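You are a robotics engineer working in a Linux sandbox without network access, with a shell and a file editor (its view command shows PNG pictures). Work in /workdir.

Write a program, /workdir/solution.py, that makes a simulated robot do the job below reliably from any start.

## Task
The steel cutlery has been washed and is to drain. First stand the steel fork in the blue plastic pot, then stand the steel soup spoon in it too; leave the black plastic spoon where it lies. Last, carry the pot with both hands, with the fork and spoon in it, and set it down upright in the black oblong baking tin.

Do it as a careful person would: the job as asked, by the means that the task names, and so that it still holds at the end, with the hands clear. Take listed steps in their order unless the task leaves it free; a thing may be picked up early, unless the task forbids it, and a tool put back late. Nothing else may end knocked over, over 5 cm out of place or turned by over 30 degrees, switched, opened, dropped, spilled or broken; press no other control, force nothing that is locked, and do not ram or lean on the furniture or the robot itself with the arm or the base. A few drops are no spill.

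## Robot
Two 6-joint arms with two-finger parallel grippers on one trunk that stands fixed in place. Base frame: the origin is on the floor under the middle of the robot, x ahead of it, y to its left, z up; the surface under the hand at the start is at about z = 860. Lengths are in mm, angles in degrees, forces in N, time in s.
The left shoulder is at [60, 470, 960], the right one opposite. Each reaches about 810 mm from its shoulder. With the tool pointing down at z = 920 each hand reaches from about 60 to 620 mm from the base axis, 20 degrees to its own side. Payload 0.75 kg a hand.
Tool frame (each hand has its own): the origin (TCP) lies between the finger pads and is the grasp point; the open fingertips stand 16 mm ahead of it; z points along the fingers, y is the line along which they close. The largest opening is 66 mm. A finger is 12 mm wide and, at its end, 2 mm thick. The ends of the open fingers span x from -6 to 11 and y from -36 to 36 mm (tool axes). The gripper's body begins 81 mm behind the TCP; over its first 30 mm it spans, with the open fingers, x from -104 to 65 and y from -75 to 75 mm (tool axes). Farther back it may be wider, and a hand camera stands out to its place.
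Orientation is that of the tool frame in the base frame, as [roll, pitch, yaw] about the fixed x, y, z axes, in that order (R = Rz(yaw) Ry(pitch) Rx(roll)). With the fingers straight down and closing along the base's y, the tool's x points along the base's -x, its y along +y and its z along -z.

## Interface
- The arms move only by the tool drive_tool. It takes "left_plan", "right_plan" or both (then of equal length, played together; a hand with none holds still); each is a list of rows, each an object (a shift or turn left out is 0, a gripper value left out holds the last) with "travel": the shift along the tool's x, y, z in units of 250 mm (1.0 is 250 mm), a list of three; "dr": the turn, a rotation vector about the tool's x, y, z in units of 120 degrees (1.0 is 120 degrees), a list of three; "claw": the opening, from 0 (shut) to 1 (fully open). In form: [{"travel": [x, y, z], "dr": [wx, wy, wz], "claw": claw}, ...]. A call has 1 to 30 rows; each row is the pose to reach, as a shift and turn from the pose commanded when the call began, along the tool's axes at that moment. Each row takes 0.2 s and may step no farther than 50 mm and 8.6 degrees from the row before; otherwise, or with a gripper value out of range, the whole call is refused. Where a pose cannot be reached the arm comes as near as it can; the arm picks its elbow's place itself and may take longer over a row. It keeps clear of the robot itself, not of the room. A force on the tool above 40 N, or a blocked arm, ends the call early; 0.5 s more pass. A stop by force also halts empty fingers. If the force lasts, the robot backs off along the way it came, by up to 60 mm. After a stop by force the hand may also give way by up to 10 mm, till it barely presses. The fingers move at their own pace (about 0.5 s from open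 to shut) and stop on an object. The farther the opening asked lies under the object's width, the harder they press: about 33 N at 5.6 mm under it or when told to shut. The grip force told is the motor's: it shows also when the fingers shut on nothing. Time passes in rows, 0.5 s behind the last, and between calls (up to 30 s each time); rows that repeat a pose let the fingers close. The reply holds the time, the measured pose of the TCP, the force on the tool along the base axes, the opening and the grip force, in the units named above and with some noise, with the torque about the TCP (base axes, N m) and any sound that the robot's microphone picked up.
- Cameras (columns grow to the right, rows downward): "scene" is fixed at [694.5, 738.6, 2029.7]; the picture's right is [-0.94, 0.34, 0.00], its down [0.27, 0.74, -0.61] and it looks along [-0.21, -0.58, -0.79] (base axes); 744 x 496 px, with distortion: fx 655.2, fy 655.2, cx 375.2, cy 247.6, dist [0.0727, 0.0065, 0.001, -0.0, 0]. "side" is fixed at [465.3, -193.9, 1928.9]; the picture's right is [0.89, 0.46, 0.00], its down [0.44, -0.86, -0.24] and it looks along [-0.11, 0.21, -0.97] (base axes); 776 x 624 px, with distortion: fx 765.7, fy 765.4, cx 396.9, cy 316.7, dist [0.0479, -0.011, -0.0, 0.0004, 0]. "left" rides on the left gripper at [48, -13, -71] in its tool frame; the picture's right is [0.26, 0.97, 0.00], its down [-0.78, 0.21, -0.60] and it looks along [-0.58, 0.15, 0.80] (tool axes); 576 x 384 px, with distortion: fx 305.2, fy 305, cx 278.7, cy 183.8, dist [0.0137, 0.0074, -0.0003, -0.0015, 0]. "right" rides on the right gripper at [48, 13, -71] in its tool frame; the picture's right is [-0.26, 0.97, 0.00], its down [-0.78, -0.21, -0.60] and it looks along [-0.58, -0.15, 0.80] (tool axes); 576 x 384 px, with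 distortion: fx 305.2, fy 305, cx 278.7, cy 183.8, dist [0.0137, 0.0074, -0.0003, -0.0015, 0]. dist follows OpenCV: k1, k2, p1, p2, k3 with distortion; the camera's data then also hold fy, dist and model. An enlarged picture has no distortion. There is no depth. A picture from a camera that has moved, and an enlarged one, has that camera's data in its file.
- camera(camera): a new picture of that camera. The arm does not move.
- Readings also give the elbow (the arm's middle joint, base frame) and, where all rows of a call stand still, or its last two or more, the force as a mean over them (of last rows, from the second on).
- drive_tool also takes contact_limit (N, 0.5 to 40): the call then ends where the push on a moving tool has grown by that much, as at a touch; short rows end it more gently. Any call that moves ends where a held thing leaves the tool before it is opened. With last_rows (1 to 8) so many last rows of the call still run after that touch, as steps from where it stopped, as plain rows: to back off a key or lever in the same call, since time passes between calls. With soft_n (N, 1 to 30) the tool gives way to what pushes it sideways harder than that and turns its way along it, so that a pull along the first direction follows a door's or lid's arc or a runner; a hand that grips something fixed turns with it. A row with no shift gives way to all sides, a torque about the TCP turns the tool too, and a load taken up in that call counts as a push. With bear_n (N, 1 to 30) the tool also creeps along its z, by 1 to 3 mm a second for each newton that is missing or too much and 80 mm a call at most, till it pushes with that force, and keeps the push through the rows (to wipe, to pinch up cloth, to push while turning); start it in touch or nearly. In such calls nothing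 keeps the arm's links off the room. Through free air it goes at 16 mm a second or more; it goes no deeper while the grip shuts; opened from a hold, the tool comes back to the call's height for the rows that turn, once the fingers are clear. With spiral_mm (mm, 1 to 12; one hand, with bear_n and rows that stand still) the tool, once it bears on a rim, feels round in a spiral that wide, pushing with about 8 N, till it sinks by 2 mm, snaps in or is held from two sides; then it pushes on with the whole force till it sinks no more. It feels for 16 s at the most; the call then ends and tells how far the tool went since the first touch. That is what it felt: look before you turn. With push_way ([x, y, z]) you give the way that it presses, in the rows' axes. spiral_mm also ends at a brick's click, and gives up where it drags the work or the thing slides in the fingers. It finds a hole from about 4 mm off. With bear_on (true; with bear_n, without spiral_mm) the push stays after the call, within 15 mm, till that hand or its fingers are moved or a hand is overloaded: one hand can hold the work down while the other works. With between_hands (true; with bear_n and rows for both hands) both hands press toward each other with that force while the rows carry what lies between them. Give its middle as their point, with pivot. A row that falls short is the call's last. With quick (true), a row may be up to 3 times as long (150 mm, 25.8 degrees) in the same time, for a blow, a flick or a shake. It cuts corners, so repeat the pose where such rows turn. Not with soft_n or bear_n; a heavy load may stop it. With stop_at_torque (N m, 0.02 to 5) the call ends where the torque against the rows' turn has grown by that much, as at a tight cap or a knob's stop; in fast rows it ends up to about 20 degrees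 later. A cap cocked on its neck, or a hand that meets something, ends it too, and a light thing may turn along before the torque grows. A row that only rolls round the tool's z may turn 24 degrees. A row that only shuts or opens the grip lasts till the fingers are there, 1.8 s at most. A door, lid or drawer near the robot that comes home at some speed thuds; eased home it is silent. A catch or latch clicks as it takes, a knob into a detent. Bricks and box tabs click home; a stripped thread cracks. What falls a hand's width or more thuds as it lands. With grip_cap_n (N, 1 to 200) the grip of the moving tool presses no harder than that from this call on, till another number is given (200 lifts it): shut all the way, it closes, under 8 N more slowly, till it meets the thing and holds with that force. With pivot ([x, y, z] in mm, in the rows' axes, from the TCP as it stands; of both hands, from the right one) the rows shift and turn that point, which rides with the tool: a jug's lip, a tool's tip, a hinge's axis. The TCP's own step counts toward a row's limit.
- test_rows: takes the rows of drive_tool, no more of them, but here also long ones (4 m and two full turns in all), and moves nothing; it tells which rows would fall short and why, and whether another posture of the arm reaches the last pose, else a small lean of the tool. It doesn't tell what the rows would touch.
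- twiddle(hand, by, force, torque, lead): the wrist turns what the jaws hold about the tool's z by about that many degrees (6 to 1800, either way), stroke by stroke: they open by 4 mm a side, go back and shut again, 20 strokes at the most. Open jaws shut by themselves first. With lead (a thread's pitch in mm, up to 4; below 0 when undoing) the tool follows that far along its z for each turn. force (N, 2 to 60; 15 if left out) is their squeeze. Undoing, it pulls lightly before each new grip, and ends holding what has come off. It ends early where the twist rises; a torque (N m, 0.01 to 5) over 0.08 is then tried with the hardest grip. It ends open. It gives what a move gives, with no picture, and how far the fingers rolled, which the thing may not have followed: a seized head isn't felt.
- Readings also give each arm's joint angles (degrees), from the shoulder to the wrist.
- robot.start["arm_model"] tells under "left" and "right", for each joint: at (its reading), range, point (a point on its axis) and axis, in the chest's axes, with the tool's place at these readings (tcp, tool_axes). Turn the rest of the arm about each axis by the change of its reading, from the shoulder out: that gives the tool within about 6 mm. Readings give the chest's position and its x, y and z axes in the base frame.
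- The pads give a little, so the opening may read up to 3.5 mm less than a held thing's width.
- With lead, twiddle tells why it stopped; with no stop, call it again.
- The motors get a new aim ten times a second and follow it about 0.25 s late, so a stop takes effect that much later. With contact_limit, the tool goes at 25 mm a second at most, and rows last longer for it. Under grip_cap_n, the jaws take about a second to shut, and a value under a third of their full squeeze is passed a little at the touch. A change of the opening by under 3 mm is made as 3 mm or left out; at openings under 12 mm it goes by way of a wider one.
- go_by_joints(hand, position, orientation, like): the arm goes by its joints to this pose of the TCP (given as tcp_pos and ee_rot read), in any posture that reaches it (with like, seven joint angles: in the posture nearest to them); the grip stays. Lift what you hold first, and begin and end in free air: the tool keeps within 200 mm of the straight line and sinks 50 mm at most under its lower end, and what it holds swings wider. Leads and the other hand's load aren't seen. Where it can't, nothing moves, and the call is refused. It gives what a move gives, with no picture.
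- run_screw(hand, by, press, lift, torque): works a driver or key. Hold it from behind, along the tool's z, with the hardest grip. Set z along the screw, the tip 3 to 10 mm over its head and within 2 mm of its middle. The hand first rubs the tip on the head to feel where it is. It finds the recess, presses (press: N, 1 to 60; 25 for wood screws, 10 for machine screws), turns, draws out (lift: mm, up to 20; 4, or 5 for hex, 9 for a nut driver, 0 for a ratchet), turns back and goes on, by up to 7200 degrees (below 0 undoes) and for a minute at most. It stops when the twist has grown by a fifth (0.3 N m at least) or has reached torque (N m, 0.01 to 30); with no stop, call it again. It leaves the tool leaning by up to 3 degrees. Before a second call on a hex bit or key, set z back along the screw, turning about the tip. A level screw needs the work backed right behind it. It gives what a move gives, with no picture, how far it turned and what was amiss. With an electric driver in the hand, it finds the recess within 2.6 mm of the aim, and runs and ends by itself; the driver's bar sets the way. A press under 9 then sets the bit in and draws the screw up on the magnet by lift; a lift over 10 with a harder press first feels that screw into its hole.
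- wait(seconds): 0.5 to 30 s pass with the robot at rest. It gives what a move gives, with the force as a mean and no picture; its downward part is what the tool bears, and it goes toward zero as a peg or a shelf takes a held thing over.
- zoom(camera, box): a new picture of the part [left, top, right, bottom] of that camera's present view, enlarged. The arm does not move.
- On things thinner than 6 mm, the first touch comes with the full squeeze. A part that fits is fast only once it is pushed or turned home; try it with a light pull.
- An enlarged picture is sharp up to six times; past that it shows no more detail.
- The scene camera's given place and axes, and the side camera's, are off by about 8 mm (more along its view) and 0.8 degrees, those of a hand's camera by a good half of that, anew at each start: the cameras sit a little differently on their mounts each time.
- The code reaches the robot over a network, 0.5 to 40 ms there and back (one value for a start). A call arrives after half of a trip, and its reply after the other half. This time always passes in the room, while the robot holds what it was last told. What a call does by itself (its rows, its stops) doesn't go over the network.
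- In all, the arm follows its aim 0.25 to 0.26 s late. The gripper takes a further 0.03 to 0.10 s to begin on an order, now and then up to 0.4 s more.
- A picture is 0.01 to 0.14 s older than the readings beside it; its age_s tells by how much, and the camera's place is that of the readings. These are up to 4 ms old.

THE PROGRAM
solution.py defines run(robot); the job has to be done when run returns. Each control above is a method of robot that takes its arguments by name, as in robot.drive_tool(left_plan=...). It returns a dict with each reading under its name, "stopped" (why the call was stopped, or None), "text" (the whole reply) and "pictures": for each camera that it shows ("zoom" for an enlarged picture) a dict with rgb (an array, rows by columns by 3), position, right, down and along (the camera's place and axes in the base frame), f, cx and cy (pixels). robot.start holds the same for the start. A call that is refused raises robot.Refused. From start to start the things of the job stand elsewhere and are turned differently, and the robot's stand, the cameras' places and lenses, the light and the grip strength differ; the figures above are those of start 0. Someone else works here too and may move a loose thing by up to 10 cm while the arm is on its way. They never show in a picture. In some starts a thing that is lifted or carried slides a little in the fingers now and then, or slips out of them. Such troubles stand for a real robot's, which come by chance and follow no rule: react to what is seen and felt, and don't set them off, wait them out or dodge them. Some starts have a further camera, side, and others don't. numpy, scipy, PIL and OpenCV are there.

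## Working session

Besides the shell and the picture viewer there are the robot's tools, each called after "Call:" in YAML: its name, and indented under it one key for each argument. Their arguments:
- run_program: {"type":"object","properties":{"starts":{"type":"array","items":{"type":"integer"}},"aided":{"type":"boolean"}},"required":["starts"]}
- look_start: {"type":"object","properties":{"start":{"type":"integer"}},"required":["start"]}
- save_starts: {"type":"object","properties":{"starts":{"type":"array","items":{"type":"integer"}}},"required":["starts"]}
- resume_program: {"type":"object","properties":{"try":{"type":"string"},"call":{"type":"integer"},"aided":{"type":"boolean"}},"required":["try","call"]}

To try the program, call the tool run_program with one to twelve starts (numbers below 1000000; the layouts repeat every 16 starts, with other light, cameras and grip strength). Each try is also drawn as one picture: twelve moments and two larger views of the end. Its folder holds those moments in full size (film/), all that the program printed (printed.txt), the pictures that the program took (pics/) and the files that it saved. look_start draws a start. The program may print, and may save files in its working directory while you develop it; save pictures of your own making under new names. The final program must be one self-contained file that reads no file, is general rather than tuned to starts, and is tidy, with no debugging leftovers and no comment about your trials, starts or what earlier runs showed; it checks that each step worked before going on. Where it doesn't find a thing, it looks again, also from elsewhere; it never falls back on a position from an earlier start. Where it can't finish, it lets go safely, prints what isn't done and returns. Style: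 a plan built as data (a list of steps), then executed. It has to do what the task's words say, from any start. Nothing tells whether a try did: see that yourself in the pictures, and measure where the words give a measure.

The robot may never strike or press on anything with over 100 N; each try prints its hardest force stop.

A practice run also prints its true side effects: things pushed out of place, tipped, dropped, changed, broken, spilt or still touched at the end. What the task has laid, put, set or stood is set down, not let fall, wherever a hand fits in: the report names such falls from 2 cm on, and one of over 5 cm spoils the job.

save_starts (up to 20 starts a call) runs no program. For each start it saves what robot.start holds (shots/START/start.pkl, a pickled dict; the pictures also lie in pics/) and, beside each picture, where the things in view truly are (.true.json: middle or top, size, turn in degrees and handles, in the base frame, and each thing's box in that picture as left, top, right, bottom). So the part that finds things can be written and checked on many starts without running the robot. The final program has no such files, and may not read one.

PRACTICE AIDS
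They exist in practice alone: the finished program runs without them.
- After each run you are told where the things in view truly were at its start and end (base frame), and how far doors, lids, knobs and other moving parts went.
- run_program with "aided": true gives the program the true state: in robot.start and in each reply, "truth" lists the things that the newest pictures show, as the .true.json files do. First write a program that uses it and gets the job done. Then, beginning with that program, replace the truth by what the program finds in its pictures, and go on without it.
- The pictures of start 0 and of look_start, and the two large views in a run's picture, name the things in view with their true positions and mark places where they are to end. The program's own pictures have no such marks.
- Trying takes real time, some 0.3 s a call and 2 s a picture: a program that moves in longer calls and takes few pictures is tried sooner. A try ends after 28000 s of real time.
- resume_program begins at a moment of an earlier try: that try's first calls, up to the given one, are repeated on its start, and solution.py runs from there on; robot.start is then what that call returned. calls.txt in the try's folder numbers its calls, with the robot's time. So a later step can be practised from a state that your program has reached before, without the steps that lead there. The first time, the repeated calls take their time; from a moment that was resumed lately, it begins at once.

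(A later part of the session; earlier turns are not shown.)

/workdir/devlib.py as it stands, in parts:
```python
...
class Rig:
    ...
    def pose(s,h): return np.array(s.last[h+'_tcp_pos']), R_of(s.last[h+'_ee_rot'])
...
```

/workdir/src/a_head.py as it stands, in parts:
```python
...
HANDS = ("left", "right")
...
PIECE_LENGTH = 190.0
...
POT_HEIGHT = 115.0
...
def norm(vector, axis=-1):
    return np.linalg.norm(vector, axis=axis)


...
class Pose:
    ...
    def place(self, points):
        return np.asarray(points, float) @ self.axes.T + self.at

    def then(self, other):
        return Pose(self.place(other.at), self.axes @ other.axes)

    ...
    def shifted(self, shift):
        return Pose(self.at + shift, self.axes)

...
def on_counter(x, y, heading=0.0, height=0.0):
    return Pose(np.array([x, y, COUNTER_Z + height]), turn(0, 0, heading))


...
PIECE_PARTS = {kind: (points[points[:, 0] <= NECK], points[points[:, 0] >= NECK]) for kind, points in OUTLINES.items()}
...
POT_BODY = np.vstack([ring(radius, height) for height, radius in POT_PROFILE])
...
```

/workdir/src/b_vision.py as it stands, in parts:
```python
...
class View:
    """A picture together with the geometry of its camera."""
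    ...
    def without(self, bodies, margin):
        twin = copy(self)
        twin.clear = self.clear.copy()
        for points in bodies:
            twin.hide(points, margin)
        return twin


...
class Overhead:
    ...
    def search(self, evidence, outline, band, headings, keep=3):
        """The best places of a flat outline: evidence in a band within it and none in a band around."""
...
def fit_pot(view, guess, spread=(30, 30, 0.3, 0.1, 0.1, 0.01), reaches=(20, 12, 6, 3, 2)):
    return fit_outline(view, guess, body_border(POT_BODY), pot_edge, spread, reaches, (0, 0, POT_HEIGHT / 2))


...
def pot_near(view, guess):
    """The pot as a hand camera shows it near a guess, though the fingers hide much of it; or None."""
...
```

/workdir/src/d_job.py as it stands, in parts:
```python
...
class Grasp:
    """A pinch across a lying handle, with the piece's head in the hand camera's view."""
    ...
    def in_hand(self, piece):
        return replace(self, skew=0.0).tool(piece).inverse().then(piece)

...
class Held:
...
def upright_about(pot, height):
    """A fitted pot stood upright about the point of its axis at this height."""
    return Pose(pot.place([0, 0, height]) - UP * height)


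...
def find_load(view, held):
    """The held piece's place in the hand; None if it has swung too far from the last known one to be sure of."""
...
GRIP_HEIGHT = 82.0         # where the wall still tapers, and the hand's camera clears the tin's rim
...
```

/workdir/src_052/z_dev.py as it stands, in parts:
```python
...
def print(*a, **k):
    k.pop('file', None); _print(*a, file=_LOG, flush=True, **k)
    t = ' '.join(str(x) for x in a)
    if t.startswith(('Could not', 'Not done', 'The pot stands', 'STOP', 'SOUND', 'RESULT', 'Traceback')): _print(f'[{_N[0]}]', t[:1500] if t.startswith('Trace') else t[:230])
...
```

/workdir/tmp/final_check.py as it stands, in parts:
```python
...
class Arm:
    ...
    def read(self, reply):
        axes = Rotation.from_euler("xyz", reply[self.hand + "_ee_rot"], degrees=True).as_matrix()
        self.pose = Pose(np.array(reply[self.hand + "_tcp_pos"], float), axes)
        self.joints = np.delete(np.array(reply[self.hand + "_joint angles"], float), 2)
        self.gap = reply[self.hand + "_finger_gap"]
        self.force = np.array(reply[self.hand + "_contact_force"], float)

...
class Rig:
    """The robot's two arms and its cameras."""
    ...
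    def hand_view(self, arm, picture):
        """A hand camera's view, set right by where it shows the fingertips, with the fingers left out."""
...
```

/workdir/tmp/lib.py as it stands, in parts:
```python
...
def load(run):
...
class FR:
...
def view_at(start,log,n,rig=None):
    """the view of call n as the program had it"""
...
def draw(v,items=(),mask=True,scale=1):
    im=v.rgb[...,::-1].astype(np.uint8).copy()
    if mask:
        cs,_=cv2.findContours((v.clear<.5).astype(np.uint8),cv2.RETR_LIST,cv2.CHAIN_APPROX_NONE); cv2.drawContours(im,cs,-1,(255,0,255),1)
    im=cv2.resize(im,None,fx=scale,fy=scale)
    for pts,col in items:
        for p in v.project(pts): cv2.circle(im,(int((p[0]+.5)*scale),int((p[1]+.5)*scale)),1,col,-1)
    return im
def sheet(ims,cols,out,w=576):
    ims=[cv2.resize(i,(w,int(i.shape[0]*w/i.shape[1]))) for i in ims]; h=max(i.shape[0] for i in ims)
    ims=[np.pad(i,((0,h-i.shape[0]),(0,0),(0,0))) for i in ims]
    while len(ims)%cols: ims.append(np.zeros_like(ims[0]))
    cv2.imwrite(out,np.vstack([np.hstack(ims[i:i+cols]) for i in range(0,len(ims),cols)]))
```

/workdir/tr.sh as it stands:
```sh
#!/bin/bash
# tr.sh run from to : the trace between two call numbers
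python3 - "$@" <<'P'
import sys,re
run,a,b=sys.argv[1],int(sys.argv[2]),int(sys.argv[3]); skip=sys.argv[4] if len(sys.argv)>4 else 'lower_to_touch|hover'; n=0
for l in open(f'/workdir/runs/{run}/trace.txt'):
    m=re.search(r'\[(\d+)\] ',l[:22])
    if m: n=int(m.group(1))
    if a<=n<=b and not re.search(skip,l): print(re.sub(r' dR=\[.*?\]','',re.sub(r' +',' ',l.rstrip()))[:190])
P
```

Call:
run_program:
  starts: [124,125,126,127,128,129,130,131,132,133,134,135]
  aided: false

```text
start 124: the program ran to its end; ended at 326 s after 267 calls; force stops 0; side effects: none; picture: runs/053_start124/film.png
truly, at the start (base frame, mm): fork middle [294.0, 230.0, 863.0], turned -90.0 degrees; cutlery pot middle [381.0, 177.0, 918.0], turned -123.0 degrees; soup spoon middle [271.0, -64.0, 863.0], turned -112.0 degrees; pie tin middle [632.0, 204.0, 877.0], turned -82.0 degrees; salad spoon middle [324.0, 400.0, 863.0], turned -90.0 degrees; drinking bottle cap middle [600.0, 560.0, 1077.0], turned -90.0 degrees; drinking bottle middle [600.0, 560.0, 977.0], turned -90.0 degrees
truly, at the end (base frame, mm): fork middle [609.0, 96.0, 948.0], turned 140.0 degrees; cutlery pot middle [589.0, 111.0, 922.0], turned -153.0 degrees; soup spoon middle [609.0, 114.0, 947.0], turned 166.0 degrees; pie tin middle [632.0, 204.0, 877.0], turned -82.0 degrees; salad spoon middle [324.0, 400.0, 863.0], turned -90.0 degrees
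truly, parts that move: cutlery drawer slides from 0 (shut) to 351 (open) mm: 0 at the start, 0 to 0 on the way, 0 at the end; utensil drawer slides from 0 (shut) to 351 (open) mm: 0 at the start, 0 to 0 on the way, 0 at the end
[267] The pot stands in the tin with the fork and the spoon in it.

start 125: the program ran to its end; ended at 346 s after 273 calls; force stops 0; side effects: none; picture: runs/053_start125/film.png
truly, at the start (base frame, mm): fork middle [290.0, 156.0, 863.0], turned 10.0 degrees; cutlery pot middle [353.0, 50.0, 918.0], turned -90.0 degrees; soup spoon middle [291.0, -184.0, 863.0], turned -104.0 degrees; pie tin middle [603.0, 39.0, 877.0], turned 86.0 degrees; salad spoon middle [323.0, 350.0, 863.0], turned -90.0 degrees
truly, at the end (base frame, mm): fork middle [584.0, 52.0, 947.0], turned -176.0 degrees; cutlery pot middle [566.0, 40.0, 922.0], turned -90.0 degrees; soup spoon middle [576.0, 56.0, 947.0], turned -143.0 degrees; pie tin middle [603.0, 39.0, 877.0], turned 86.0 degrees; salad spoon middle [323.0, 350.0, 863.0], turned -90.0 degrees
truly, parts that move: utensil drawer slides from 0 (shut) to 351 (open) mm: 0 at the start, 0 to 0 on the way, 0 at the end; cutlery drawer slides from 0 (shut) to 351 (open) mm: 0 at the start, 0 to 0 on the way, 0 at the end
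[188] Could not lift the pot: it has slid between the fingers.
[273] The pot stands in the tin with the fork and the spoon in it.

start 126: the program ran to its end; ended at 730 s after 483 calls; force stops 0; side effects: none; picture: runs/053_start126/film.png
truly, at the start (base frame, mm): fork middle [263.0, 169.0, 863.0], turned -154.0 degrees; cutlery pot middle [366.0, 50.0, 918.0], turned -90.0 degrees; soup spoon middle [313.0, -117.0, 863.0], turned 67.0 degrees; pie tin middle [588.0, 65.0, 877.0], turned 104.0 degrees; salad spoon middle [336.0, 350.0, 863.0], turned -90.0 degrees
truly, at the end (base frame, mm): fork middle [568.0, 57.0, 945.0], turned 169.0 degrees; cutlery pot middle [549.0, 56.0, 922.0], turned -87.0 degrees; soup spoon middle [563.0, 59.0, 950.0], turned -147.0 degrees; pie tin middle [588.0, 65.0, 877.0], turned 105.0 degrees; salad spoon middle [336.0, 350.0, 863.0], turned -90.0 degrees
[18] Could not pick up the fork: the fork is no longer under the hand.
[138] Could not stand the spoon in the pot: the pot is not under the hand.
[154] Could not stand the spoon in the pot: the pot is not under the hand.
[169] Could not stand the spoon in the pot: the pot is not under the hand.
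[184] Could not stand the spoon in the pot: the pot is not under the hand.
[199] Could not stand the spoon in the pot: the pot is not under the hand.
[214] Could not stand the spoon in the pot: the pot is not under the hand.
[229] Could not stand the spoon in the pot: the pot is not under the hand.
[244] Could not stand the spoon in the pot: the pot is not under the hand.
[259] Could not stand the spoon in the pot: the pot is not under the hand.
[274] Could not stand the spoon in the pot: the pot is not under the hand.
[289] Could not stand the spoon in the pot: the pot is not under the hand.
[304] Could not stand the spoon in the pot: the pot is not under the hand.
[319] Could not stand the spoon in the pot: the pot is not under the hand.
[483] The pot stands in the tin with the fork and the spoon in it.

start 127: the program ran to its end; ended at 320 s after 247 calls; force stops 0; side effects: none; picture: runs/053_start127/film.png
truly, at the start (base frame, mm): fork middle [289.0, 191.0, 863.0], turned -169.0 degrees; cutlery pot middle [386.0, -48.0, 918.0], turned -153.0 degrees; soup spoon middle [244.0, 46.0, 863.0], turned 77.0 degrees; pie tin middle [611.0, -80.0, 877.0], turned -95.0 degrees; salad spoon middle [347.0, 350.0, 863.0], turned -90.0 degrees
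truly, at the end (base frame, mm): fork middle [599.0, -31.0, 946.0], turned 159.0 degrees; cutlery pot middle [576.0, -36.0, 922.0], turned -154.0 degrees; soup spoon middle [593.0, -25.0, 946.0], turned -164.0 degrees; pie tin middle [611.0, -80.0, 877.0], turned -95.0 degrees; salad spoon middle [347.0, 350.0, 863.0], turned -90.0 degrees
truly, parts that move: cutlery drawer slides from 0 (shut) to 351 (open) mm: 0 at the start, 0 to 0 on the way, 0 at the end; utensil drawer slides from 0 (shut) to 351 (open) mm: 0 at the start, 0 to 0 on the way, 0 at the end
[247] The pot stands in the tin with the fork and the spoon in it.

start 128: the program ran to its end; ended at 359 s after 276 calls; force stops 0; side effects: none; picture: runs/053_start128/film.png
truly, at the start (base frame, mm): fork middle [294.0, 180.0, 863.0], turned -90.0 degrees; cutlery pot middle [372.0, 57.0, 918.0], turned -92.0 degrees; soup spoon middle [368.0, -143.0, 863.0], turned -97.0 degrees; pie tin middle [631.0, 47.0, 877.0], turned 99.0 degrees; salad spoon middle [324.0, 350.0, 863.0], turned -90.0 degrees
truly, at the end (base frame, mm): fork middle [617.0, 46.0, 947.0], turned 164.0 degrees; cutlery pot middle [597.0, 43.0, 922.0], turned -94.0 degrees; soup spoon middle [608.0, 60.0, 946.0], turned -147.0 degrees; pie tin middle [631.0, 47.0, 877.0], turned 99.0 degrees; salad spoon middle [324.0, 350.0, 863.0], turned -90.0 degrees
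truly, parts that move: cutlery drawer slides from 0 (shut) to 351 (open) mm: 0 at the start, 0 to 0 on the way, 0 at the end
[184] Could not lift the pot: it has slid between the fingers.
[276] The pot stands in the tin with the fork and the spoon in it.

start 129: the program ran to its end; ended at 344 s after 269 calls; force stops 0; side effects: none; picture: runs/053_start129/film.png
truly, at the start (base frame, mm): fork middle [273.0, 229.0, 863.0], turned 102.0 degrees; cutlery pot middle [374.0, 100.0, 918.0], turned -90.0 degrees; soup spoon middle [275.0, -124.0, 863.0], turned -107.0 degrees; pie tin middle [620.0, 81.0, 877.0], turned 101.0 degrees; salad spoon middle [344.0, 400.0, 863.0], turned -90.0 degrees
truly, at the end (base frame, mm): fork middle [599.0, 32.0, 947.0], turned 168.0 degrees; cutlery pot middle [575.0, 34.0, 922.0], turned -86.0 degrees; soup spoon middle [591.0, 25.0, 946.0], turned 160.0 degrees; pie tin middle [620.0, 81.0, 877.0], turned 101.0 degrees; salad spoon middle [344.0, 400.0, 863.0], turned -90.0 degrees
truly, parts that move: utensil drawer slides from 0 (shut) to 351 (open) mm: 0 at the start, 0 to 0 on the way, 0 at the end; cutlery drawer slides from 0 (shut) to 351 (open) mm: 0 at the start, 0 to 0 on the way, 0 at the end
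[269] The pot stands in the tin with the fork and the spoon in it.

start 130: the program ran to its end; ended at 360 s after 282 calls; force stops 0; side effects: none; picture: runs/053_start130/film.png
truly, at the start (base frame, mm): fork middle [279.0, 187.0, 863.0], turned -89.0 degrees; cutlery pot middle [376.0, 50.0, 918.0], turned -90.0 degrees; soup spoon middle [276.0, -53.0, 862.0], turned 15.0 degrees; pie tin middle [610.0, 13.0, 877.0], turned 0.0 degrees; salad spoon middle [346.0, 350.0, 863.0], turned -90.0 degrees
truly, at the end (base frame, mm): fork middle [577.0, 23.0, 946.0], turned -179.0 degrees; cutlery pot middle [558.0, 12.0, 922.0], turned -92.0 degrees; soup spoon middle [571.0, 21.0, 948.0], turned -155.0 degrees; pie tin middle [610.0, 13.0, 877.0], turned 0.0 degrees; salad spoon middle [346.0, 350.0, 863.0], turned -90.0 degrees
truly, parts that move: cutlery drawer slides from 0 (shut) to 351 (open) mm: 0 at the start, 0 to 0 on the way, 0 at the end; utensil drawer slides from 0 (shut) to 351 (open) mm: 0 at the start, 0 to 0 on the way, 0 at the end
[17] Could not pick up the fork: the fork is no longer under the hand.
[94] Could not pick up the spoon: the spoon is not where it was seen.
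[194] Could not lift the pot: it has slid between the fingers.
[282] The pot stands in the tin with the fork and the spoon in it.

start 131: the program ran to its end; ended at 348 s after 266 calls; force stops 0; side effects: none; picture: runs/053_start131/film.png
truly, at the start (base frame, mm): fork middle [309.0, 127.0, 863.0], turned 104.0 degrees; cutlery pot middle [302.0, -37.0, 918.0], turned -100.0 degrees; soup spoon middle [366.0, -187.0, 863.0], turned -35.0 degrees; pie tin middle [646.0, -33.0, 877.0], turned 78.0 degrees; salad spoon middle [380.0, 300.0, 863.0], turned -90.0 degrees
truly, at the end (base frame, mm): fork middle [620.0, -19.0, 949.0], turned 175.0 degrees; cutlery pot middle [595.0, -19.0, 922.0], turned -98.0 degrees; soup spoon middle [611.0, -29.0, 946.0], turned 155.0 degrees; pie tin middle [646.0, -33.0, 877.0], turned 78.0 degrees; salad spoon middle [380.0, 300.0, 863.0], turned -90.0 degrees
truly, parts that move: utensil drawer slides from 0 (shut) to 351 (open) mm: 0 at the start, 0 to 0 on the way, 0 at the end
[266] The pot stands in the tin with the fork and the spoon in it.

start 132: the program ran to its end; ended at 336 s after 263 calls; force stops 0; side effects: none; picture: runs/053_start132/film.png
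truly, at the start (base frame, mm): fork middle [304.0, 112.0, 863.0], turned -4.0 degrees; cutlery pot middle [356.0, 0.0, 918.0], turned -90.0 degrees; soup spoon middle [311.0, -199.0, 863.0], turned -2.0 degrees; pie tin middle [554.0, -65.0, 877.0], turned -95.0 degrees; salad spoon middle [326.0, 300.0, 863.0], turned -90.0 degrees
truly, at the end (base frame, mm): fork middle [558.0, -34.0, 946.0], turned -176.0 degrees; cutlery pot middle [539.0, -46.0, 922.0], turned -88.0 degrees; soup spoon middle [557.0, -53.0, 947.0], turned -177.0 degrees; pie tin middle [554.0, -65.0, 877.0], turned -95.0 degrees; salad spoon middle [326.0, 300.0, 863.0], turned -90.0 degrees; mug middle [377.0, 607.0, 905.0], turned -100.0 degrees
truly, parts that move: utensil drawer slides from 0 (shut) to 351 (open) mm: 0 at the start, 0 to 0 on the way, 0 at the end; cutlery drawer slides from 0 (shut) to 351 (open) mm: 0 at the start, 0 to 0 on the way, 0 at the end
[263] The pot stands in the tin with the fork and the spoon in it.

start 133: the program ran to its end; ended at 348 s after 289 calls; force stops 0; side effects: none; picture: runs/053_start133/film.png
truly, at the start (base frame, mm): fork middle [364.0, 225.0, 863.0], turned -12.0 degrees; cutlery pot middle [265.0, 132.0, 918.0], turned -4.0 degrees; soup spoon middle [309.0, -162.0, 863.0], turned 174.0 degrees; pie tin middle [571.0, 24.0, 877.0], turned -86.0 degrees; salad spoon middle [324.0, 400.0, 863.0], turned -90.0 degrees
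truly, at the end (base frame, mm): fork middle [581.0, 32.0, 945.0], turned 176.0 degrees; cutlery pot middle [560.0, 26.0, 922.0], turned -2.0 degrees; soup spoon middle [567.0, 44.0, 946.0], turned -115.0 degrees; pie tin middle [571.0, 24.0, 877.0], turned -86.0 degrees; salad spoon middle [324.0, 400.0, 863.0], turned -90.0 degrees
truly, parts that move: utensil drawer slides from 0 (shut) to 351 (open) mm: 0 at the start, 0 to 0 on the way, 0 at the end
[289] The pot stands in the tin with the fork and the spoon in it.

start 134: the program ran to its end; ended at 358 s after 264 calls; force stops 0; side effects: none; picture: runs/053_start134/film.png
truly, at the start (base frame, mm): fork middle [258.0, 180.0, 863.0], turned 86.0 degrees; cutlery pot middle [387.0, 50.0, 918.0], turned -90.0 degrees; soup spoon middle [361.0, -145.0, 863.0], turned 75.0 degrees; pie tin middle [575.0, -36.0, 877.0], turned 88.0 degrees; salad spoon middle [357.0, 350.0, 863.0], turned -90.0 degrees
truly, at the end (base frame, mm): fork middle [577.0, -31.0, 947.0], turned 166.0 degrees; cutlery pot middle [557.0, -35.0, 922.0], turned -87.0 degrees; soup spoon middle [567.0, -17.0, 946.0], turned -138.0 degrees; pie tin middle [575.0, -36.0, 877.0], turned 88.0 degrees; salad spoon middle [357.0, 350.0, 863.0], turned -90.0 degrees
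truly, parts that move: utensil drawer slides from 0 (shut) to 351 (open) mm: 0 at the start, 0 to 0 on the way, 0 at the end; towel drawer slides from 0 (shut) to 351 (open) mm: 0 at the start, 0 to 0 on the way, 0 at the end; cutlery drawer slides from 0 (shut) to 351 (open) mm: 0 at the start, 0 to 0 on the way, 0 at the end
[188] Could not set the pot down in the tin: it has slid between the fingers.
[264] The pot stands in the tin with the fork and the spoon in it.

start 135: the program ran to its end; ended at 516 s after 329 calls; force stops 0; side effects: none; picture: runs/053_start135/film.png
truly, at the start (base frame, mm): fork middle [281.0, 168.0, 863.0], turned -171.0 degrees; cutlery pot middle [353.0, 50.0, 918.0], turned -90.0 degrees; soup spoon middle [319.0, -172.0, 863.0], turned -15.0 degrees; pie tin middle [596.0, 170.0, 877.0], turned -67.0 degrees; salad spoon middle [323.0, 350.0, 863.0], turned -90.0 degrees
truly, at the end (base frame, mm): fork middle [586.0, 96.0, 945.0], turned 170.0 degrees; cutlery pot middle [565.0, 92.0, 922.0], turned -101.0 degrees; soup spoon middle [584.0, 80.0, 948.0], turned -176.0 degrees; pie tin middle [596.0, 170.0, 877.0], turned -67.0 degrees; salad spoon middle [323.0, 350.0, 863.0], turned -90.0 degrees
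truly, parts that move: utensil drawer slides from 0 (shut) to 351 (open) mm: 0 at the start, 0 to 0 on the way, 0 at the end
[152] Could not take the pot in both hands: the pot is not before the right hand.
[173] Could not take the pot in both hands: the pot is not before the right hand.
[193] Could not take the pot in both hands: the pot is not before the right hand.
[262] Could not set the pot down in the tin: it has slid between the fingers.
[329] The pot stands in the tin with the fork and the spoon in it.
```

```bash
cd /workdir; ./tr.sh 053_start126 124 156 | cut -c1-210; ./tr.sh 053_start126 320 338 | cut -c1-210
```

```text
 [124] pot_lookout [] -> <[ 331.2 -105.7 1157.1] h30 t147.9>
[125] t=172.1 travel<stand_in_pot r n=30 p=[ 330.7 -105.2 1154.5] d=[-0.5 0.5 -2.6] F=[2.2, 3.0, -4.1] gap=11.5 g=31.8
[126] t=173.2 travel<stand_in_pot r n=3 p=[ 331.3 -104.8 1157. ] d=[ 0.1 0.9 -0.1] F=[1.1, -1.4, -8.1] gap=11.5 g=32.0
 [127] best_of pot_near 0.83/1.00 0.83/1.00 0.83/1.00 [] -> <[377.3 83.6 887.9] h-0 t5.5>
 [127] pot_mismatch [] -> 0.00
[128] t=177.5 move<settle<stand_in_pot r n=13 p=[ 400.3 93.6 1159.3] d=[-0.3 0.1 -2.3] F=[-8.1, -21.0, -6.4] gap=11.5 g=32.4
 [129] pot_by_rim [] -> None
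 [129] pot_mismatch [] -> 0.00
[130] t=180.6 move<settle<stand_in_pot r n=7 p=[ 394.3 91.9 1112.8] d=[-1.4 1.5 -3.5] F=[6.8, 19.5, -0.6] gap=11.5 g=32.3
[131] t=181.7 move<settle<stand_in_pot r n=3 p=[ 396.9 89.6 1114.9] d=[-0.3 0.7 -4.9] F=[-0.5, 1.6, -7.7] gap=11.5 g=32.4
 [132] pot_by_rim [] -> None
 [132] pot_mismatch [] -> 0.39
[133] t=184.6 move<rise<check_pot_is_at r n=7 p=[ 397.9 88.4 1167.7] d=[ 0.7 -0.5 -2.3] F=[-5.8, -22.1, -8.2] gap=11.5 g=31.7
[134] t=191.2 travel<park<survey r n=30 p=[ 344.4 -321.1 1127.3] d=[34.4 18.9 -2.7] F=[12.0, 7.4, 6.5] gap=11.5 g=32.0
[135] t=193.3 travel<park<survey r n=8 p=[ 310.4 -339.6 1129.5] d=[ 0.4 0.4 -0.5] F=[12.6, 8.0, 6.6] gap=11.5 g=31.8
 [138] best_of find_pot 1.00/0.97 [] -> <[370.7 56.3 859.9] h0 t0.1>
 [138] find_pot [] -> <[370.7 56.3 859.9] h0 t0.1>
 [138] survey [] -> {pot: <[370.7 56.3 859.9] h0 t0.1>, tin: <[592.4 70.2 860. ] h104 t0.0>}
Could not stand the spoon in the pot: the pot is not under the hand.
== stand the spoon in the pot
[139] t=196.6 grip<stand_in_pot r n=7 p=[ 309.9 -340. 1129.4] d=[-0.1 0. -0.6] F=[8.8, 5.3, 3.9] gap=11.5 g=31.8
 [140] pot_lookout [] -> <[ 331.1 -105.4 1159.3] h30 t148.3>
[141] t=204.3 travel<stand_in_pot r n=30 p=[ 332.9 -114.2 1158. ] d=[ 1.8 -8.8 -1.3] F=[-7.2, -13.1, -10.6] gap=11.5 g=31.5
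[142] t=205.6 travel<stand_in_pot r n=4 p=[ 330.9 -105.5 1159.6] d=[-0.2 -0.1 0.3] F=[-4.3, -9.1, -5.9] gap=11.5 g=31.9
 [143] best_of pot_near 0.83/1.00 0.83/1.00 0.83/1.00 [] -> <[377.2 84.1 887.6] h-0 t5.4>
 [143] pot_mismatch [] -> 0.00
[144] t=210.1 move<settle<stand_in_pot r n=13 p=[ 400. 93.2 1161.3] d=[-0.5 -0.5 -1.3] F=[-8.6, -20.7, -4.9] gap=11.5 g=32.2
 [145] pot_by_rim [] -> None
 [145] pot_mismatch [] -> 0.00
[146] t=213.4 move<settle<stand_in_pot r n=7 p=[ 394.6 93.5 1112.9] d=[-1.4 2.7 -3.5] F=[7.5, 24.6, 1.5] gap=11.5 g=31.9
[147] t=214.5 move<settle<stand_in_pot r n=3 p=[ 397.3 88.6 1116.5] d=[-0.1 0.5 -3.4] F=[4.1, 11.8, -3.2] gap=11.5 g=32.1
 [148] pot_by_rim [] -> None
 [148] pot_mismatch [] -> 0.40
[149] t=217.7 move<rise<check_pot_is_at r n=7 p=[ 398.7 86.8 1167.9] d=[ 1.3 -1.3 -2.1] F=[-7.6, -23.0, -8.7] gap=11.5 g=31.9
[150] t=224.2 travel<park<survey r n=30 p=[ 336.4 -325.8 1128.9] d=[26.4 14.2 -1.1] F=[11.2, 7.9, 5.8] gap=11.5 g=32.1
[151] t=226.2 travel<park<survey r n=7 p=[ 311.2 -339.9 1130. ] d=[1.2 0.1 0. ] F=[12.6, 6.9, 6.0] gap=11.5 g=31.7
 [154] best_of find_pot 1.00/1.00 [] -> <[369.8 56.5 859.8] h-0 t0.1>
 [154] find_pot [] -> <[369.8 56.5 859.8] h-0 t0.1>
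 [154] survey [] -> {pot: <[369.8 56.5 859.8] h-0 t0.1>, tin: <[591. 73.1 860. ] h105 t0.0>}
Could not stand the spoon in the pot: the pot is not under the hand.
== stand the spoon in the pot
[155] t=229.8 grip<stand_in_pot r n=7 p=[ 310.7 -340.3 1129.8] d=[ 0.7 -0.3 -0.2] F=[9.9, 5.3, 5.2] gap=11.5 g=31.7
 [156] pot_lookout [] -> <[ 330. -104.8 1161.1] h29 t148.8>
[320] t=560.6 grip<stand_in_pot r n=7 p=[ 310.5 -340.7 1130. ] d=[ 0.5 -0.7 0. ] F=[9.3, 3.7, 3.9] gap=11.5 g=32.1
 [321] pot_lookout [] -> <[ 331.8 -104.6 1161.4] h29 t150.1>
[322] t=568.0 travel<stand_in_pot r n=30 p=[ 334.2 -113.2 1158.7] d=[ 2.4 -8.6 -2.7] F=[-7.0, -12.9, -10.2] gap=11.5 g=31.9
[323] t=569.3 travel<stand_in_pot r n=4 p=[ 331.4 -105.6 1160.7] d=[-0.4 -1. -0.7] F=[-6.3, -12.0, -9.6] gap=11.5 g=31.6
 [324] best_of pot_near 0.79/1.00 0.79/1.00 0.79/1.00 [] -> <[378.3 84. 887.5] h-0 t5.6>
 [324] pot_mismatch [] -> 0.00
[325] t=573.2 move<settle<stand_in_pot r n=13 p=[ 400.6 94.3 1161.1] d=[-1.8 0.4 -2. ] F=[-7.6, -22.3, -6.7] gap=11.5 g=32.4
 [326] pot_by_rim [] -> <[350.2 70.7 886.7] h-0 t0.2>
 [326] pot_mismatch [] -> 0.00
[327] t=576.2 move<settle<stand_in_pot r n=8 p=[ 377.3 86.4 1116.1] d=[-0.1 0.3 -2.7] F=[4.9, 15.1, -1.6] gap=11.5 g=31.6
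 [328] pot_by_rim [] -> None
 [328] pot_mismatch [] -> 0.00
[329] t=579.4 move<stand_in_pot r n=10 p=[ 361.1 76.7 1049.2] d=[-0.8 -0.2 1.9] F=[1.8, 2.5, 6.6] gap=11.5 g=31.8
```

```bash
cd /workdir && ./tr.sh 053_start135 132 156 | cut -c1-210; sed -n 40,70p tmp/lib.py
```

```text
[132] t=191.6 travel<park<survey r n=30 p=[ 241.5 -249.4 1088. ] d=[121.5 80.6 13. ] F=[6.1, 10.2, 3.9] gap=65.7 g=0.1
[133] t=195.5 travel<park<survey r n=17 p=[ 120.9 -328.2 1075.6] d=[0.9 1.8 0.6] F=[3.0, 9.6, 5.7] gap=65.7 g=0.1
 [136] best_of find_pot 1.00/0.82 [] -> <[357.7 73. 859.9] h-0 t0.0>
 [136] find_pot [] -> <[357.7 73. 859.9] h-0 t0.0>
 [137] recognise ['spoon'] -> None
 [138] recognise ['spoon'] -> None
 [139] recognise ['spoon'] -> None
 [140] recognise ['spoon'] -> None
 [141] recognise ['spoon'] -> None
 [141] survey [] -> {pot: <[357.7 73. 859.9] h-0 t0.0>, tin: <[591.2 189.1 860. ] h113 t0.0>}
 [141] new_over_rim [] -> 5465.28
== take the pot in both hands
 [143] best_of find_pot 1.00/0.82 [] -> <[357.8 73.1 859.9] h-0 t0.0>
 [143] find_pot [] -> <[357.8 73.1 859.9] h-0 t0.0>
 [143] survey [] -> {pot: <[357.8 73.1 859.9] h-0 t0.0>, tin: <[591.2 189.2 860. ] h113 t0.0>}
 [143] choose_headings [] -> {left: -70, right: 80}
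[144] t=209.1 travel<take_pot l n=30 p=[ 136.6 170.4 1073.1] d=[-180.7 -14. 14.7] F=[0.7, -1.0, 6.7] gap=65.7 g=0.1
[145] t=214.4 travel<take_pot l n=24 p=[ 318.8 185.1 1058.2] d=[ 1.5 0.7 -0.2] F=[-0.3, -2.8, 4.7] gap=65.7 g=0.0
[146] t=220.9 travel<take_pot r n=30 p=[ 128.6 -107.9 1091.1] d=[-208.6 -64.4 32.6] F=[-6.4, -9.6, -3.4] gap=65.7 g=0.1
[147] t=226.7 travel<take_pot r n=26 p=[ 337.2 -43.7 1060.7] d=[-0. -0.2 2.2] F=[-5.0, -5.8, 2.9] gap=65.7 g=0.0
[150] t=229.5 move<settle<take_pot l n=10 p=[318.8 184.6 948.3] d=[ 1.5 0.2 -0.1] F=[2.3, -1.3, 6.8] gap=65.7 g=0.1
[150] t=229.5 move<settle<take_pot r n=10 p=[338.5 -44. 948.9] d=[ 1.3 -0.5 0.4] F=[-0.1, 2.0, 6.3] gap=65.7 g=0.2
 [151] best_of pot_near 0.54/0.97 0.54/0.94 0.54/0.97 [] -> <[343.4 31.6 868.8] h-0 t5.7>
 [152] best_of pot_near 0.44/0.56 0.44/0.57 0.51/0.22 [] -> None
Could not take the pot in both hands: the pot is not before the right hand.
== take the pot in both hands
[153] t=232.5 move<rise<park l n=7 p=[ 317.7 185.5 1059.2] d=[ 0.4 1.1 -0.8] F=[0.9, -0.3, -10.4] gap=65.7 g=0.0
[154] t=239.1 travel<park<survey l n=30 p=[ 97.7 211.9 1061.1] d=[ -22.3 -118.1 -13.9] F=[0.3, -1.2, -8.6] gap=65.7 g=0.0
[155] t=244.4 travel<park<survey l n=24 p=[ 120.3 329.5 1074.6] d=[ 0.3 -0.5 -0.4] F=[2.9, -0.8, -9.4] gap=65.7 g=0.0
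        cs,_=cv2.findContours((v.clear<.5).astype(np.uint8),cv2.RETR_LIST,cv2.CHAIN_APPROX_NONE); cv2.drawContours(im,cs,-1,(255,0,255),1)
    im=cv2.resize(im,None,fx=scale,fy=scale)
    for pts,col in items:
        for p in v.project(pts): cv2.circle(im,(int((p[0]+.5)*scale),int((p[1]+.5)*scale)),1,col,-1)
    return im
def sheet(ims,cols,out,w=576):
    ims=[cv2.resize(i,(w,int(i.shape[0]*w/i.shape[1]))) for i in ims]; h=max(i.shape[0] for i in ims)
    ims=[np.pad(i,((0,h-i.shape[0]),(0,0),(0,0))) for i in ims]
    while len(ims)%cols: ims.append(np.zeros_like(ims[0]))
    cv2.imwrite(out,np.vstack([np.hstack(ims[i:i+cols]) for i in range(0,len(ims),cols)]))
```

```bash
cd /workdir && cat > tmp/v126.py <<'E'
exec(open('/workdir/tmp/lib.py').read())
start,log=load('053_start126')
ims=[]
for n,pot in ((127,None),(129,None),(132,None),(326,None)):
    v,rig=view_at(start,log,n)
    if n==127:
        p=pot_near(v,on_counter(370.7,56.3)); P=upright_about(p,POT_HEIGHT); print(p.at,p.tilt,P.at)
        ims.append(draw(v,[(p.place(POT_BODY),(0,255,0))]))
    else:
        ims.append(draw(v,[(P.place(POT_BODY[-36:]),(0,255,0)),(P.place(POT_BODY[:36]),(0,255,255))]))
        for x,y in ((0,0),*product((-12,12),repeat=2)):
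            f=fit_pot(v,P.shifted([x,y,0.]),(10,10,4,1,1,0.01),(14,8,4,2)); print(n,x,y,f.pose.at,round(f.seen,2),round(f.support,2))
start,log=load('053_start135')
for n in (151,152):
    v,rig=view_at(start,log,n)
    g=on_counter(357.8,73.1)
    ims.append(draw(v,[(g.place(POT_BODY),(0,255,0))]))
sheet(ims,2,'tmp/a.png')
E
python3 tmp/v126.py
```

```text
[377.3  83.6 887.9] 5.466121380462716 [369.5  75.9 887.4]
129 0 0 [357.   68.3 886.7] 0.17 0.56
129 -12 -12 [356.8  67.9 887.3] 0.17 0.59
129 -12 12 [356.1  68.7 886.6] 0.17 0.59
129 12 -12 [357.4  67.8 887. ] 0.16 0.54
129 12 12 [381.5  87.9 887.4] 0.17 0.0
132 0 0 [369.5  75.9 887.4] 0.11 0.0
132 -12 -12 [341.8  63.  888.1] 0.12 0.95
132 -12 12 [357.5  87.9 887.4] 0.11 0.0
132 12 -12 [381.5  63.9 887.4] 0.22 0.0
132 12 12 [381.5  87.9 887.4] 0.1 0.0
326 0 0 [352.6  69.9 888.2] 0.19 0.93
326 -12 -12 [352.1  69.7 888.3] 0.19 0.83
326 -12 12 [351.9  70.5 887.4] 0.19 0.77
326 12 -12 [353.   69.3 888.5] 0.19 0.93
326 12 12 [381.5  87.9 887.4] 0.16 0.0
```

View /workdir/tmp/a.png

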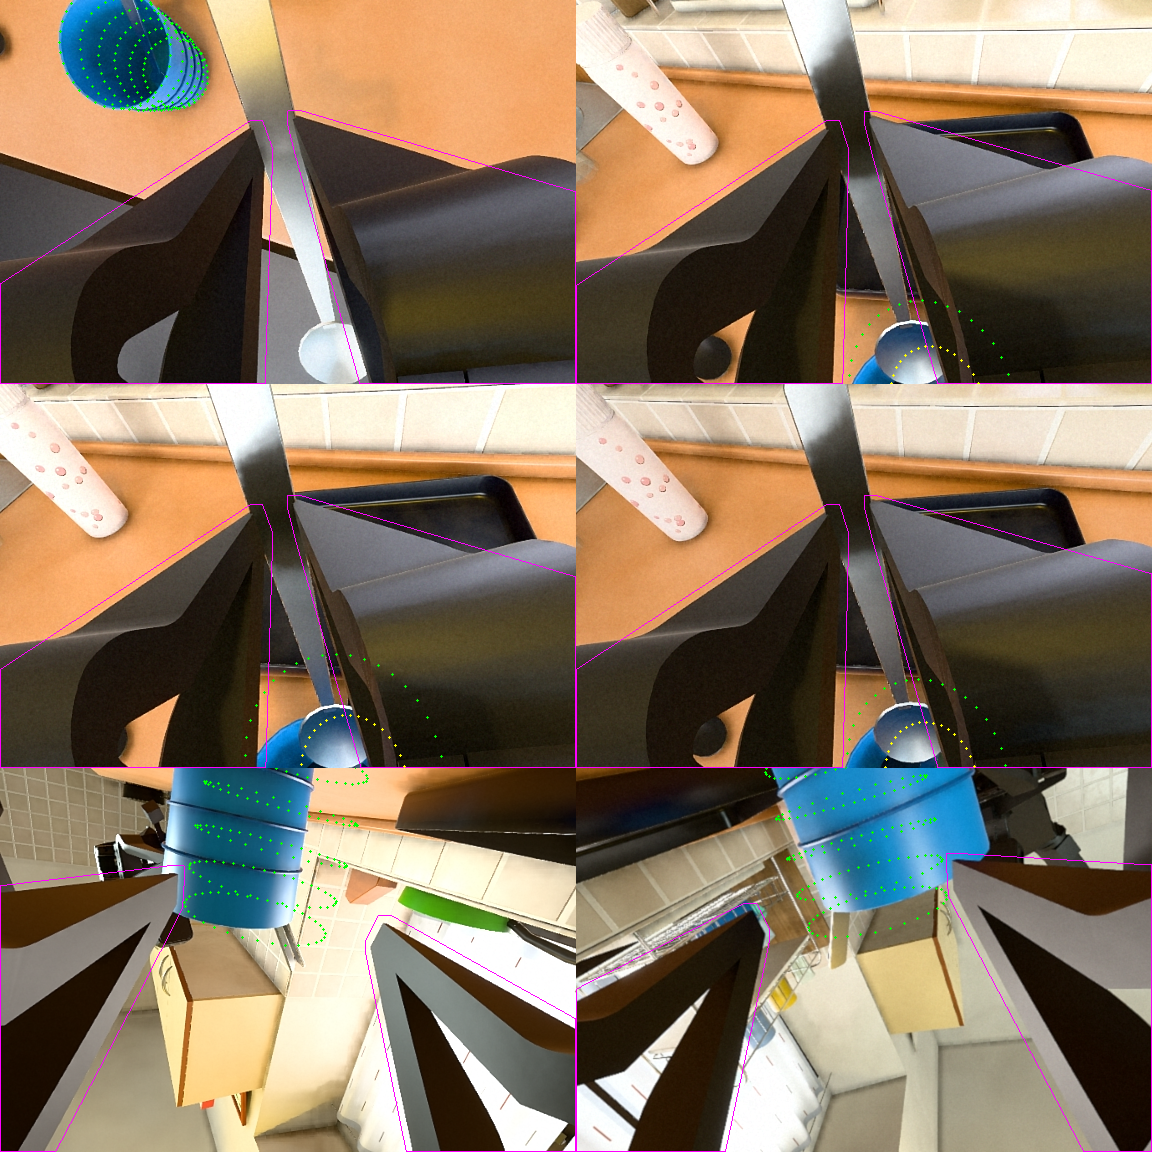

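```bash
cd /workdir && grep -l "replay" tmp/*.py *.py | head; cat replay.py tmp/replay.py 2>/dev/null | head -60; nproc; free -g | head -2
```

```text
tmp/mkh.py
tmp/mkrep.py
tmp/mkrow.py
solution.py
2
               total        used        free      shared  buff/cache   available
Mem:               3           0           3           0           0           3
```

```bash
cd /workdir && head -30 tmp/mkrep.py; grep -n "def replay" -A25 tmp/*.py | head -60; ls runs | sed 's/_.*//' | uniq -c | tail -14; df -h . | tail -1
```

```text
"""mkrep.py RUN a b [wait] : solution.py that replays calls a..b row by row, with the truth after each"""
import sys,pickle
start,log=pickle.load(open(f'runs/{sys.argv[1]}/log.pkl','rb'))
calls=[(n,k) for n,k,r in log[int(sys.argv[2])-1:int(sys.argv[3])]]
print('CALLS =',repr(calls)); print('WAIT =',sys.argv[4] if len(sys.argv)>4 else 0)
print('''
import time
def pot(r):
    t=[t for t in r.get('truth') or [] if t['name']=='cutlery pot']
    return (t[0]['centre'],t[0]['yaw'],t[0]['tilt']) if t else None
def run(robot):
    if WAIT: robot.wait(seconds=WAIT)
    for n,k in CALLS:
        if n=='camera': r=robot.camera(**k); print('  cam',pot(r)); continue
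        r=getattr(robot,n)(**k)
        print(n,r['time'],r['left_tcp_pos'],r['right_tcp_pos'],r['left_contact_force'],r['right_contact_force'],r['stopped'])
    for i in range(4):
        time.sleep(0.3); print('  cam',pot(robot.camera(camera='left')))
''')
tmp/mkh.py:22:    def replay(s,a,b):
tmp/mkh.py-23-        for n in range(a,b+1):
tmp/mkh.py-24-            if n in CALLS: s.call(f'#{n}',**CALLS[n][1])
tmp/mkh.py-25-    def steps(s,tag,steps,rows=2,**kw):
tmp/mkh.py-26-        s.call(tag,**{a.hand+'_plan':[{'travel':(st.at/250*(i+1)/rows).tolist(),'dr':(turn_of(st.axes)/120*(i+1)/rows).tolist(),**kw} for i in range(rows)] for a,st in zip(s.arms,steps)})
tmp/mkh.py-27-    def push(s,f):
tmp/mkh.py-28-        across=(s.arms[1].pose.at-s.arms[0].pose.at)*[1,1,0]; across/=norm(across); st=[]
tmp/mkh.py-29-        for a in s.arms:
tmp/mkh.py-30-            at=a.forward(a.joints).at
tmp/mkh.py-31-            lev=np.array([a.forward(a.joints+d).at-at for d in np.eye(6)*0.1])/np.radians(100.)
tmp/mkh.py-32-            st.append(a.forward(a.joints).inverse().then(a.forward(a.joints+lev@(-a.side*f*across)/STIFFNESS)))
tmp/mkh.py-33-        s.steps(f'push{f}',st)
tmp/mkh.py-34-    def shift(s,l,r=None,rows=2,**kw):
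tmp/mkh.py-35-        r=l if r is None else r
tmp/mkh.py-36-        s.steps(f'shift{l}{r}',[Pose(np.array(v,float)@a.pose.axes) for a,v in zip(s.arms,(l,r))],rows,**kw)
tmp/mkh.py-37-def run(robot):
tmp/mkh.py-38-    h=H(robot)
tmp/mkh.py-39-''')
tmp/mkh.py-40-print(''.join('    '+l for l in open(sys.argv[3])))
      1 040
      1 041
      1 042
     10 043
      6 044
      1 045
      1 046
      1 047
      1 048
      1 049
      1 050
     12 051
     12 052
     12 053
/dev/vda        252G   11G   72G  13% /
```

```bash
cd /workdir && cat > tmp/mkrim.py <<'E'
"""dataset of the views from which the pot is fitted by a hand"""
exec(open('/workdir/tmp/lib.py').read())
import re
def vec(s): return np.array([float(x) for x in s.split()])
def pack(v): return dict(png=cv2.imencode('.png',v.rgb.astype(np.uint8))[1],eye=v.eye,axes=v.axes,focal=v.focal,middle=v.middle,dist=v.dist,clear=np.packbits(v.clear>.5))
for run in sorted(os.path.basename(x) for a in sys.argv[1:] for x in glob.glob(f'runs/{a}*')):
    start,log=load(run); rig=Rig(FR(start)); views={}
    for n,(name,k,r) in enumerate(log[1:],1):
        if not isinstance(r,dict): continue
        if 'left_tcp_pos' in r:
            for a in rig.arms.values(): a.read(r)
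        if name=='camera' and k['camera'] in HANDS:
            a=rig.arms[k['camera']]; views[n]=(rig.hand_view(a,r['pictures'][k['camera']]),copy(a))
    out=[]; step=''; room=None; held=None; pot=None; done=0; pots={}
    for line in open(f'runs/{run}/trace.txt'):
        if line.startswith('=='): step=line[3:].strip(); pots={}
        m=re.search(r'survey .*pot: <\[([^\]]*)\]',line)
        if m: room=Pose(vec(m[1]))
        m=re.search(r'Grasp\((\w+) s(\d+) a(-?\d+)',line)
        if m:
            g=Grasp(rig.arms[m[1]],int(m[2]),int(m[3])); held=Held(step.split()[-1],g.arm,g.in_hand(on_counter(0,0,0,5)))
        m=re.match(r'\s*\[(\d+)\] (best_of pot_near|pot_by_rim|pot_mismatch).*-> (.*)',line)
        if not m: continue
        n=int(m[1]); v,a=views[n]
        if step.startswith('stand'):
            if n==done: 
                if m[2]=='pot_mismatch': out[-1]['mis']=float(m[3])
                continue
            done=n; held.arm=a; held.in_hand=find_load(v,held) or held.in_hand
            v=v.without([a.pose.then(held.in_hand).place(part) for part in PIECE_PARTS[held.kind]],4)
            tip=a.pose.then(held.in_hand).place([PIECE_LENGTH,0,0])
            kind={'best_of pot_near':'lookout','pot_by_rim':'rim','pot_mismatch':'last'}[m[2]]
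            guess=room if kind=='lookout' else pot
            res=pot_near(v,room) if kind=='lookout' else (None if kind=='last' or m[3]=='None' else Pose(vec(re.search(r'\[(.*)\]',m[3])[1])))
            if res: pot=upright_about(res,POT_HEIGHT)
            out.append(dict(run=run,n=n,kind=kind,view=pack(v),guess=(guess.at,guess.axes),res=res and (res.at,res.axes),tip=tip,mis=float(m[3]) if kind=='last' else None))
        else:
            kind='above' if step.startswith('pick') else 'side'
            guess=pots.get(a.hand,room); res=pot_near(v,guess)
            if res and kind=='side': pots[a.hand]=upright_about(res,GRIP_HEIGHT)
            out.append(dict(run=run,n=n,kind=kind,view=pack(v),guess=(guess.at,guess.axes),res=res and (res.at,res.axes),logged=m[3]))
    os.makedirs('tmp/rim',exist_ok=True); pickle.dump(out,open(f'tmp/rim/{run}.pkl','wb')); print(run,len(out),flush=True)
E
export OMP_NUM_THREADS=1 OPENBLAS_NUM_THREADS=1; (time python3 tmp/mkrim.py 053 051_start10[0-5] > tmp/m1.txt 2>&1) 2>&1 | grep real & (python3 tmp/mkrim.py 052 051_start10[6-9] 051_start11 > tmp/m2.txt 2>&1); wait; tail -3 tmp/m1.txt tmp/m2.txt
```

```text
real	5m8.686stail: option used in invalid context -- 3
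```

```bash
cd /workdir && ls tmp/rim | wc -l; cat > tmp/rimlib.py <<'E'
exec(open('/workdir/tmp/lib.py').read())
def unpack(d):
    v=View.__new__(View); v.rgb=cv2.imdecode(d['png'],1).astype(np.float32)
    for k in ('eye','axes','focal','middle','dist'): setattr(v,k,d[k])
    v.clear=np.unpackbits(d['clear']).reshape(v.rgb.shape[:2]).astype(np.float32)
    v.logs=np.log(cv2.GaussianBlur(v.rgb,(0,0),0.7)+10.); return v
def items(*kinds):
    for f in sorted(glob.glob('tmp/rim/*.pkl')):
        for it in pickle.load(open(f,'rb')):
            if it['kind'] in kinds:
                it['g']=Pose(*it['guess']); it['r']=it['res'] and Pose(*it['res']); yield it
E
cat > tmp/r1.py <<'E'
exec(open('/workdir/tmp/rimlib.py').read())
last=None; row=''
for it in items('lookout','rim','last','side'):
    if it['run']!=last: print(row); row=it['run'][4:]+' '; last=it['run']
    if it['run']=='053_start126' and 160<it['n']<320: continue
    d=None if not it['r'] else (upright_about(it['r'],POT_HEIGHT if it['kind']!='side' else GRIP_HEIGHT).at-it['g'].at)
    if it['kind']=='lookout': row+=f"|L{d.round().astype(int).tolist() if d is not None else None} ".replace(', ',',')
    elif it['kind']=='rim': row+=f"r{norm(d[:2]):.0f}" if d is not None else 'r-'; row+=(f"({it['mis']})" if it['mis'] and it['mis']>.05 else '')+' '
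    elif it['kind']=='last': row+=f"m{it['mis']} " if it['mis']>.05 else ''
    else: row+=f"s{norm(d):.0f} " if d is not None else 's- '
print(row)
E
python3 tmp/r1.py
```

```text
36

start100 |L[-15,-17,6] r14 r3 |L[0,4,2] r7 r2 s21 s5 s2 s1 
start101 |L[16,17,-4] r5 r4 |L[12,1,-2] r2 r2 s12 s5 s4 s3 
start102 |L[2,15,4] r7 r- |L[3,20,10] r11 r- s12 s20 s0 s1 
start103 |L[22,8,-5] r14 r1 |L[9,7,1] r- r15 s12 s26 s2 s6 
start104 |L[-26,-14,8] r11 r- |L[-28,21,16] r- r-(0.62) |L[-47,17,-1] r6 r6 s30 s12 s20 s5 
start105 |L[3,-3,1] r0 r1 |L[-8,-12,-3] r- r20 r- s11 s22 s1 s1 
start106 |L[-11,4,-6] r12 r5 |L[-19,25,9] r- r16 s23 s39 s2 s4 
start107 |L[11,0,1] |L[2,3,5] r6 |L[-2,2,1] r4 |L[7,2,8] r0 r3 |L[13,14,1] r1 r2 s29 s31 s2 s3 
start108 |L[1,3,3] r3 r1 |L[0,3,3] r3 r1 s5 s19 s6 s3 
start109 |L[6,19,3] r4 r3 |L[-6,26,3] r10 r- s26 s22 s4 s4 
start110 |L[-5,-7,6] r13 r5 |L[11,36,27] r14 r- s34 s31 s4 s5 
start111 |L[3,-6,12] r9 r6 |L[-3,-4,2] r5 r- s29 s10 s6 s0 
start112 |L[3,5,-5] r2 r0 |L[6,-16,-3] r6 r1 s7 s23 s2 s2 
start113 |L[20,-20,8] r15 r3 |L[21,-18,7] r11 r4 s21 s19 s4 s7 
start114 |L[22,5,0] r8 r4 |L[19,-2,-8] r9 r1 s22 s3 s6 s2 
start115 |L[12,10,-4] r14 r- |L[3,9,1] r- r- s42 s18 s10 s2 
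start116 |LNone |L[-21,21,0] r2 r1 |L[7,-9,3] r6 r3 s25 s8 s5 s2 
start117 |L[17,27,-3] r1 r3 |L[8,14,-4] r3 r1 s11 s17 s2 s2 
start118 |L[11,6,5] r9 r0 |L[14,8,4] r14 r3 s5 s6 s2 s1 
start119 |L[4,8,-6] r15 r2 |L[-13,12,4] r- r12 s24 s39 s3 s8 
start120 |L[-1,-11,10] r10 r5 |L[-2,20,16] r10 r- s8 s15 s2 s3 
start121 |L[10,14,-1] r4 r1 |L[-2,4,-4] r18 r2 s6 s23 s1 s2 
start122 |L[-12,15,-4] r11 r2 |L[2,33,2] r- r26 s18 s37 s2 s24 
start123 |L[5,-29,-7] r3 r2 |L[13,-9,5] r9 r- s29 s15 s17 s2 
start124 |L[-8,-20,-1] r9 r1 |L[-15,-20,1] r5 r0 s31 s26 s1 s1 
start125 |L[-6,33,-4] r12 r2 |L[-11,26,4] r10 r- s32 s24 s4 s1 
start126 |L[-15,-22,6] r13 r- |L[-1,20,27] r- r-(0.39) |L[-1,20,27] r- r-(0.4) |L[0,20,27] |L[0,20,27] r21 r- s19 s35 s3 s3 
start127 |L[-10,8,-2] r7 r- |L[-7,1,-3] r3 r1 s27 s14 s4 s1 
start128 |L[12,-5,-1] r2 r0 |L[3,-11,-5] r12 r3 s12 s30 s1 s3 
start129 |L[10,-15,7] r18 r3 |L[9,-19,10] r9 r4 s6 s29 s2 s5 
start130 |L[16,-4,4] r3 r2 |L[12,-5,1] r13 r1 s26 s8 s5 s2 
start131 |L[29,5,-5] r15 r- |L[19,2,1] r8 r- s34 s6 s10 s2 
start132 |L[-10,-18,7] r22 r3 r- |L[4,0,1] r7 r2 s24 s3 s1 s2 
start133 |L[17,22,8] r2 r3 |L[8,6,-2] r1 r1 s12 s10 s5 s1 
start134 |L[-8,-4,1] r7 r1 |L[-12,4,0] r12 r2 s18 s20 s2 s2 
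start135 |L[14,-15,-2] r18 r1 |L[3,-16,-1] r7 r- s37 s- s12 s- s36 s- s12 s34 s1 s7 
```

```bash
cd /workdir && cat > tmp/r2.py <<'E'
exec(open('/workdir/tmp/rimlib.py').read())
ims=[]
for it in items('rim'):
    if it['r'] or (it['run']=='053_start126' and 140<it['n']<320): continue
    v=unpack(it['view']); g=it['g']
    fits=[fit_pot(v,g.shifted([x,y,0.]),(10,10,4,1,1,0.01),(14,8,4,2)) for x,y in ((0,0),*product((-12,12),repeat=2))]
    f=max(fits,key=lambda f:f.support)
    im=draw(v,[(g.place(POT_BODY[-36:]),(0,255,0)),(f.pose.place(f.points),(0,0,255))])[214:,150:440].copy()
    cv2.putText(im,f"{it['run'][-3:]}:{it['n']} {f.seen:.2f}/{f.support:.2f} d{norm(f.pose.at-g.at):.0f}",(2,14),0,.5,(255,255,255),2)
    ims.append(im)
print(len(ims)); sheet(ims,5,'tmp/a.png',290)
E
python3 tmp/r2.py
```

```text
29
```

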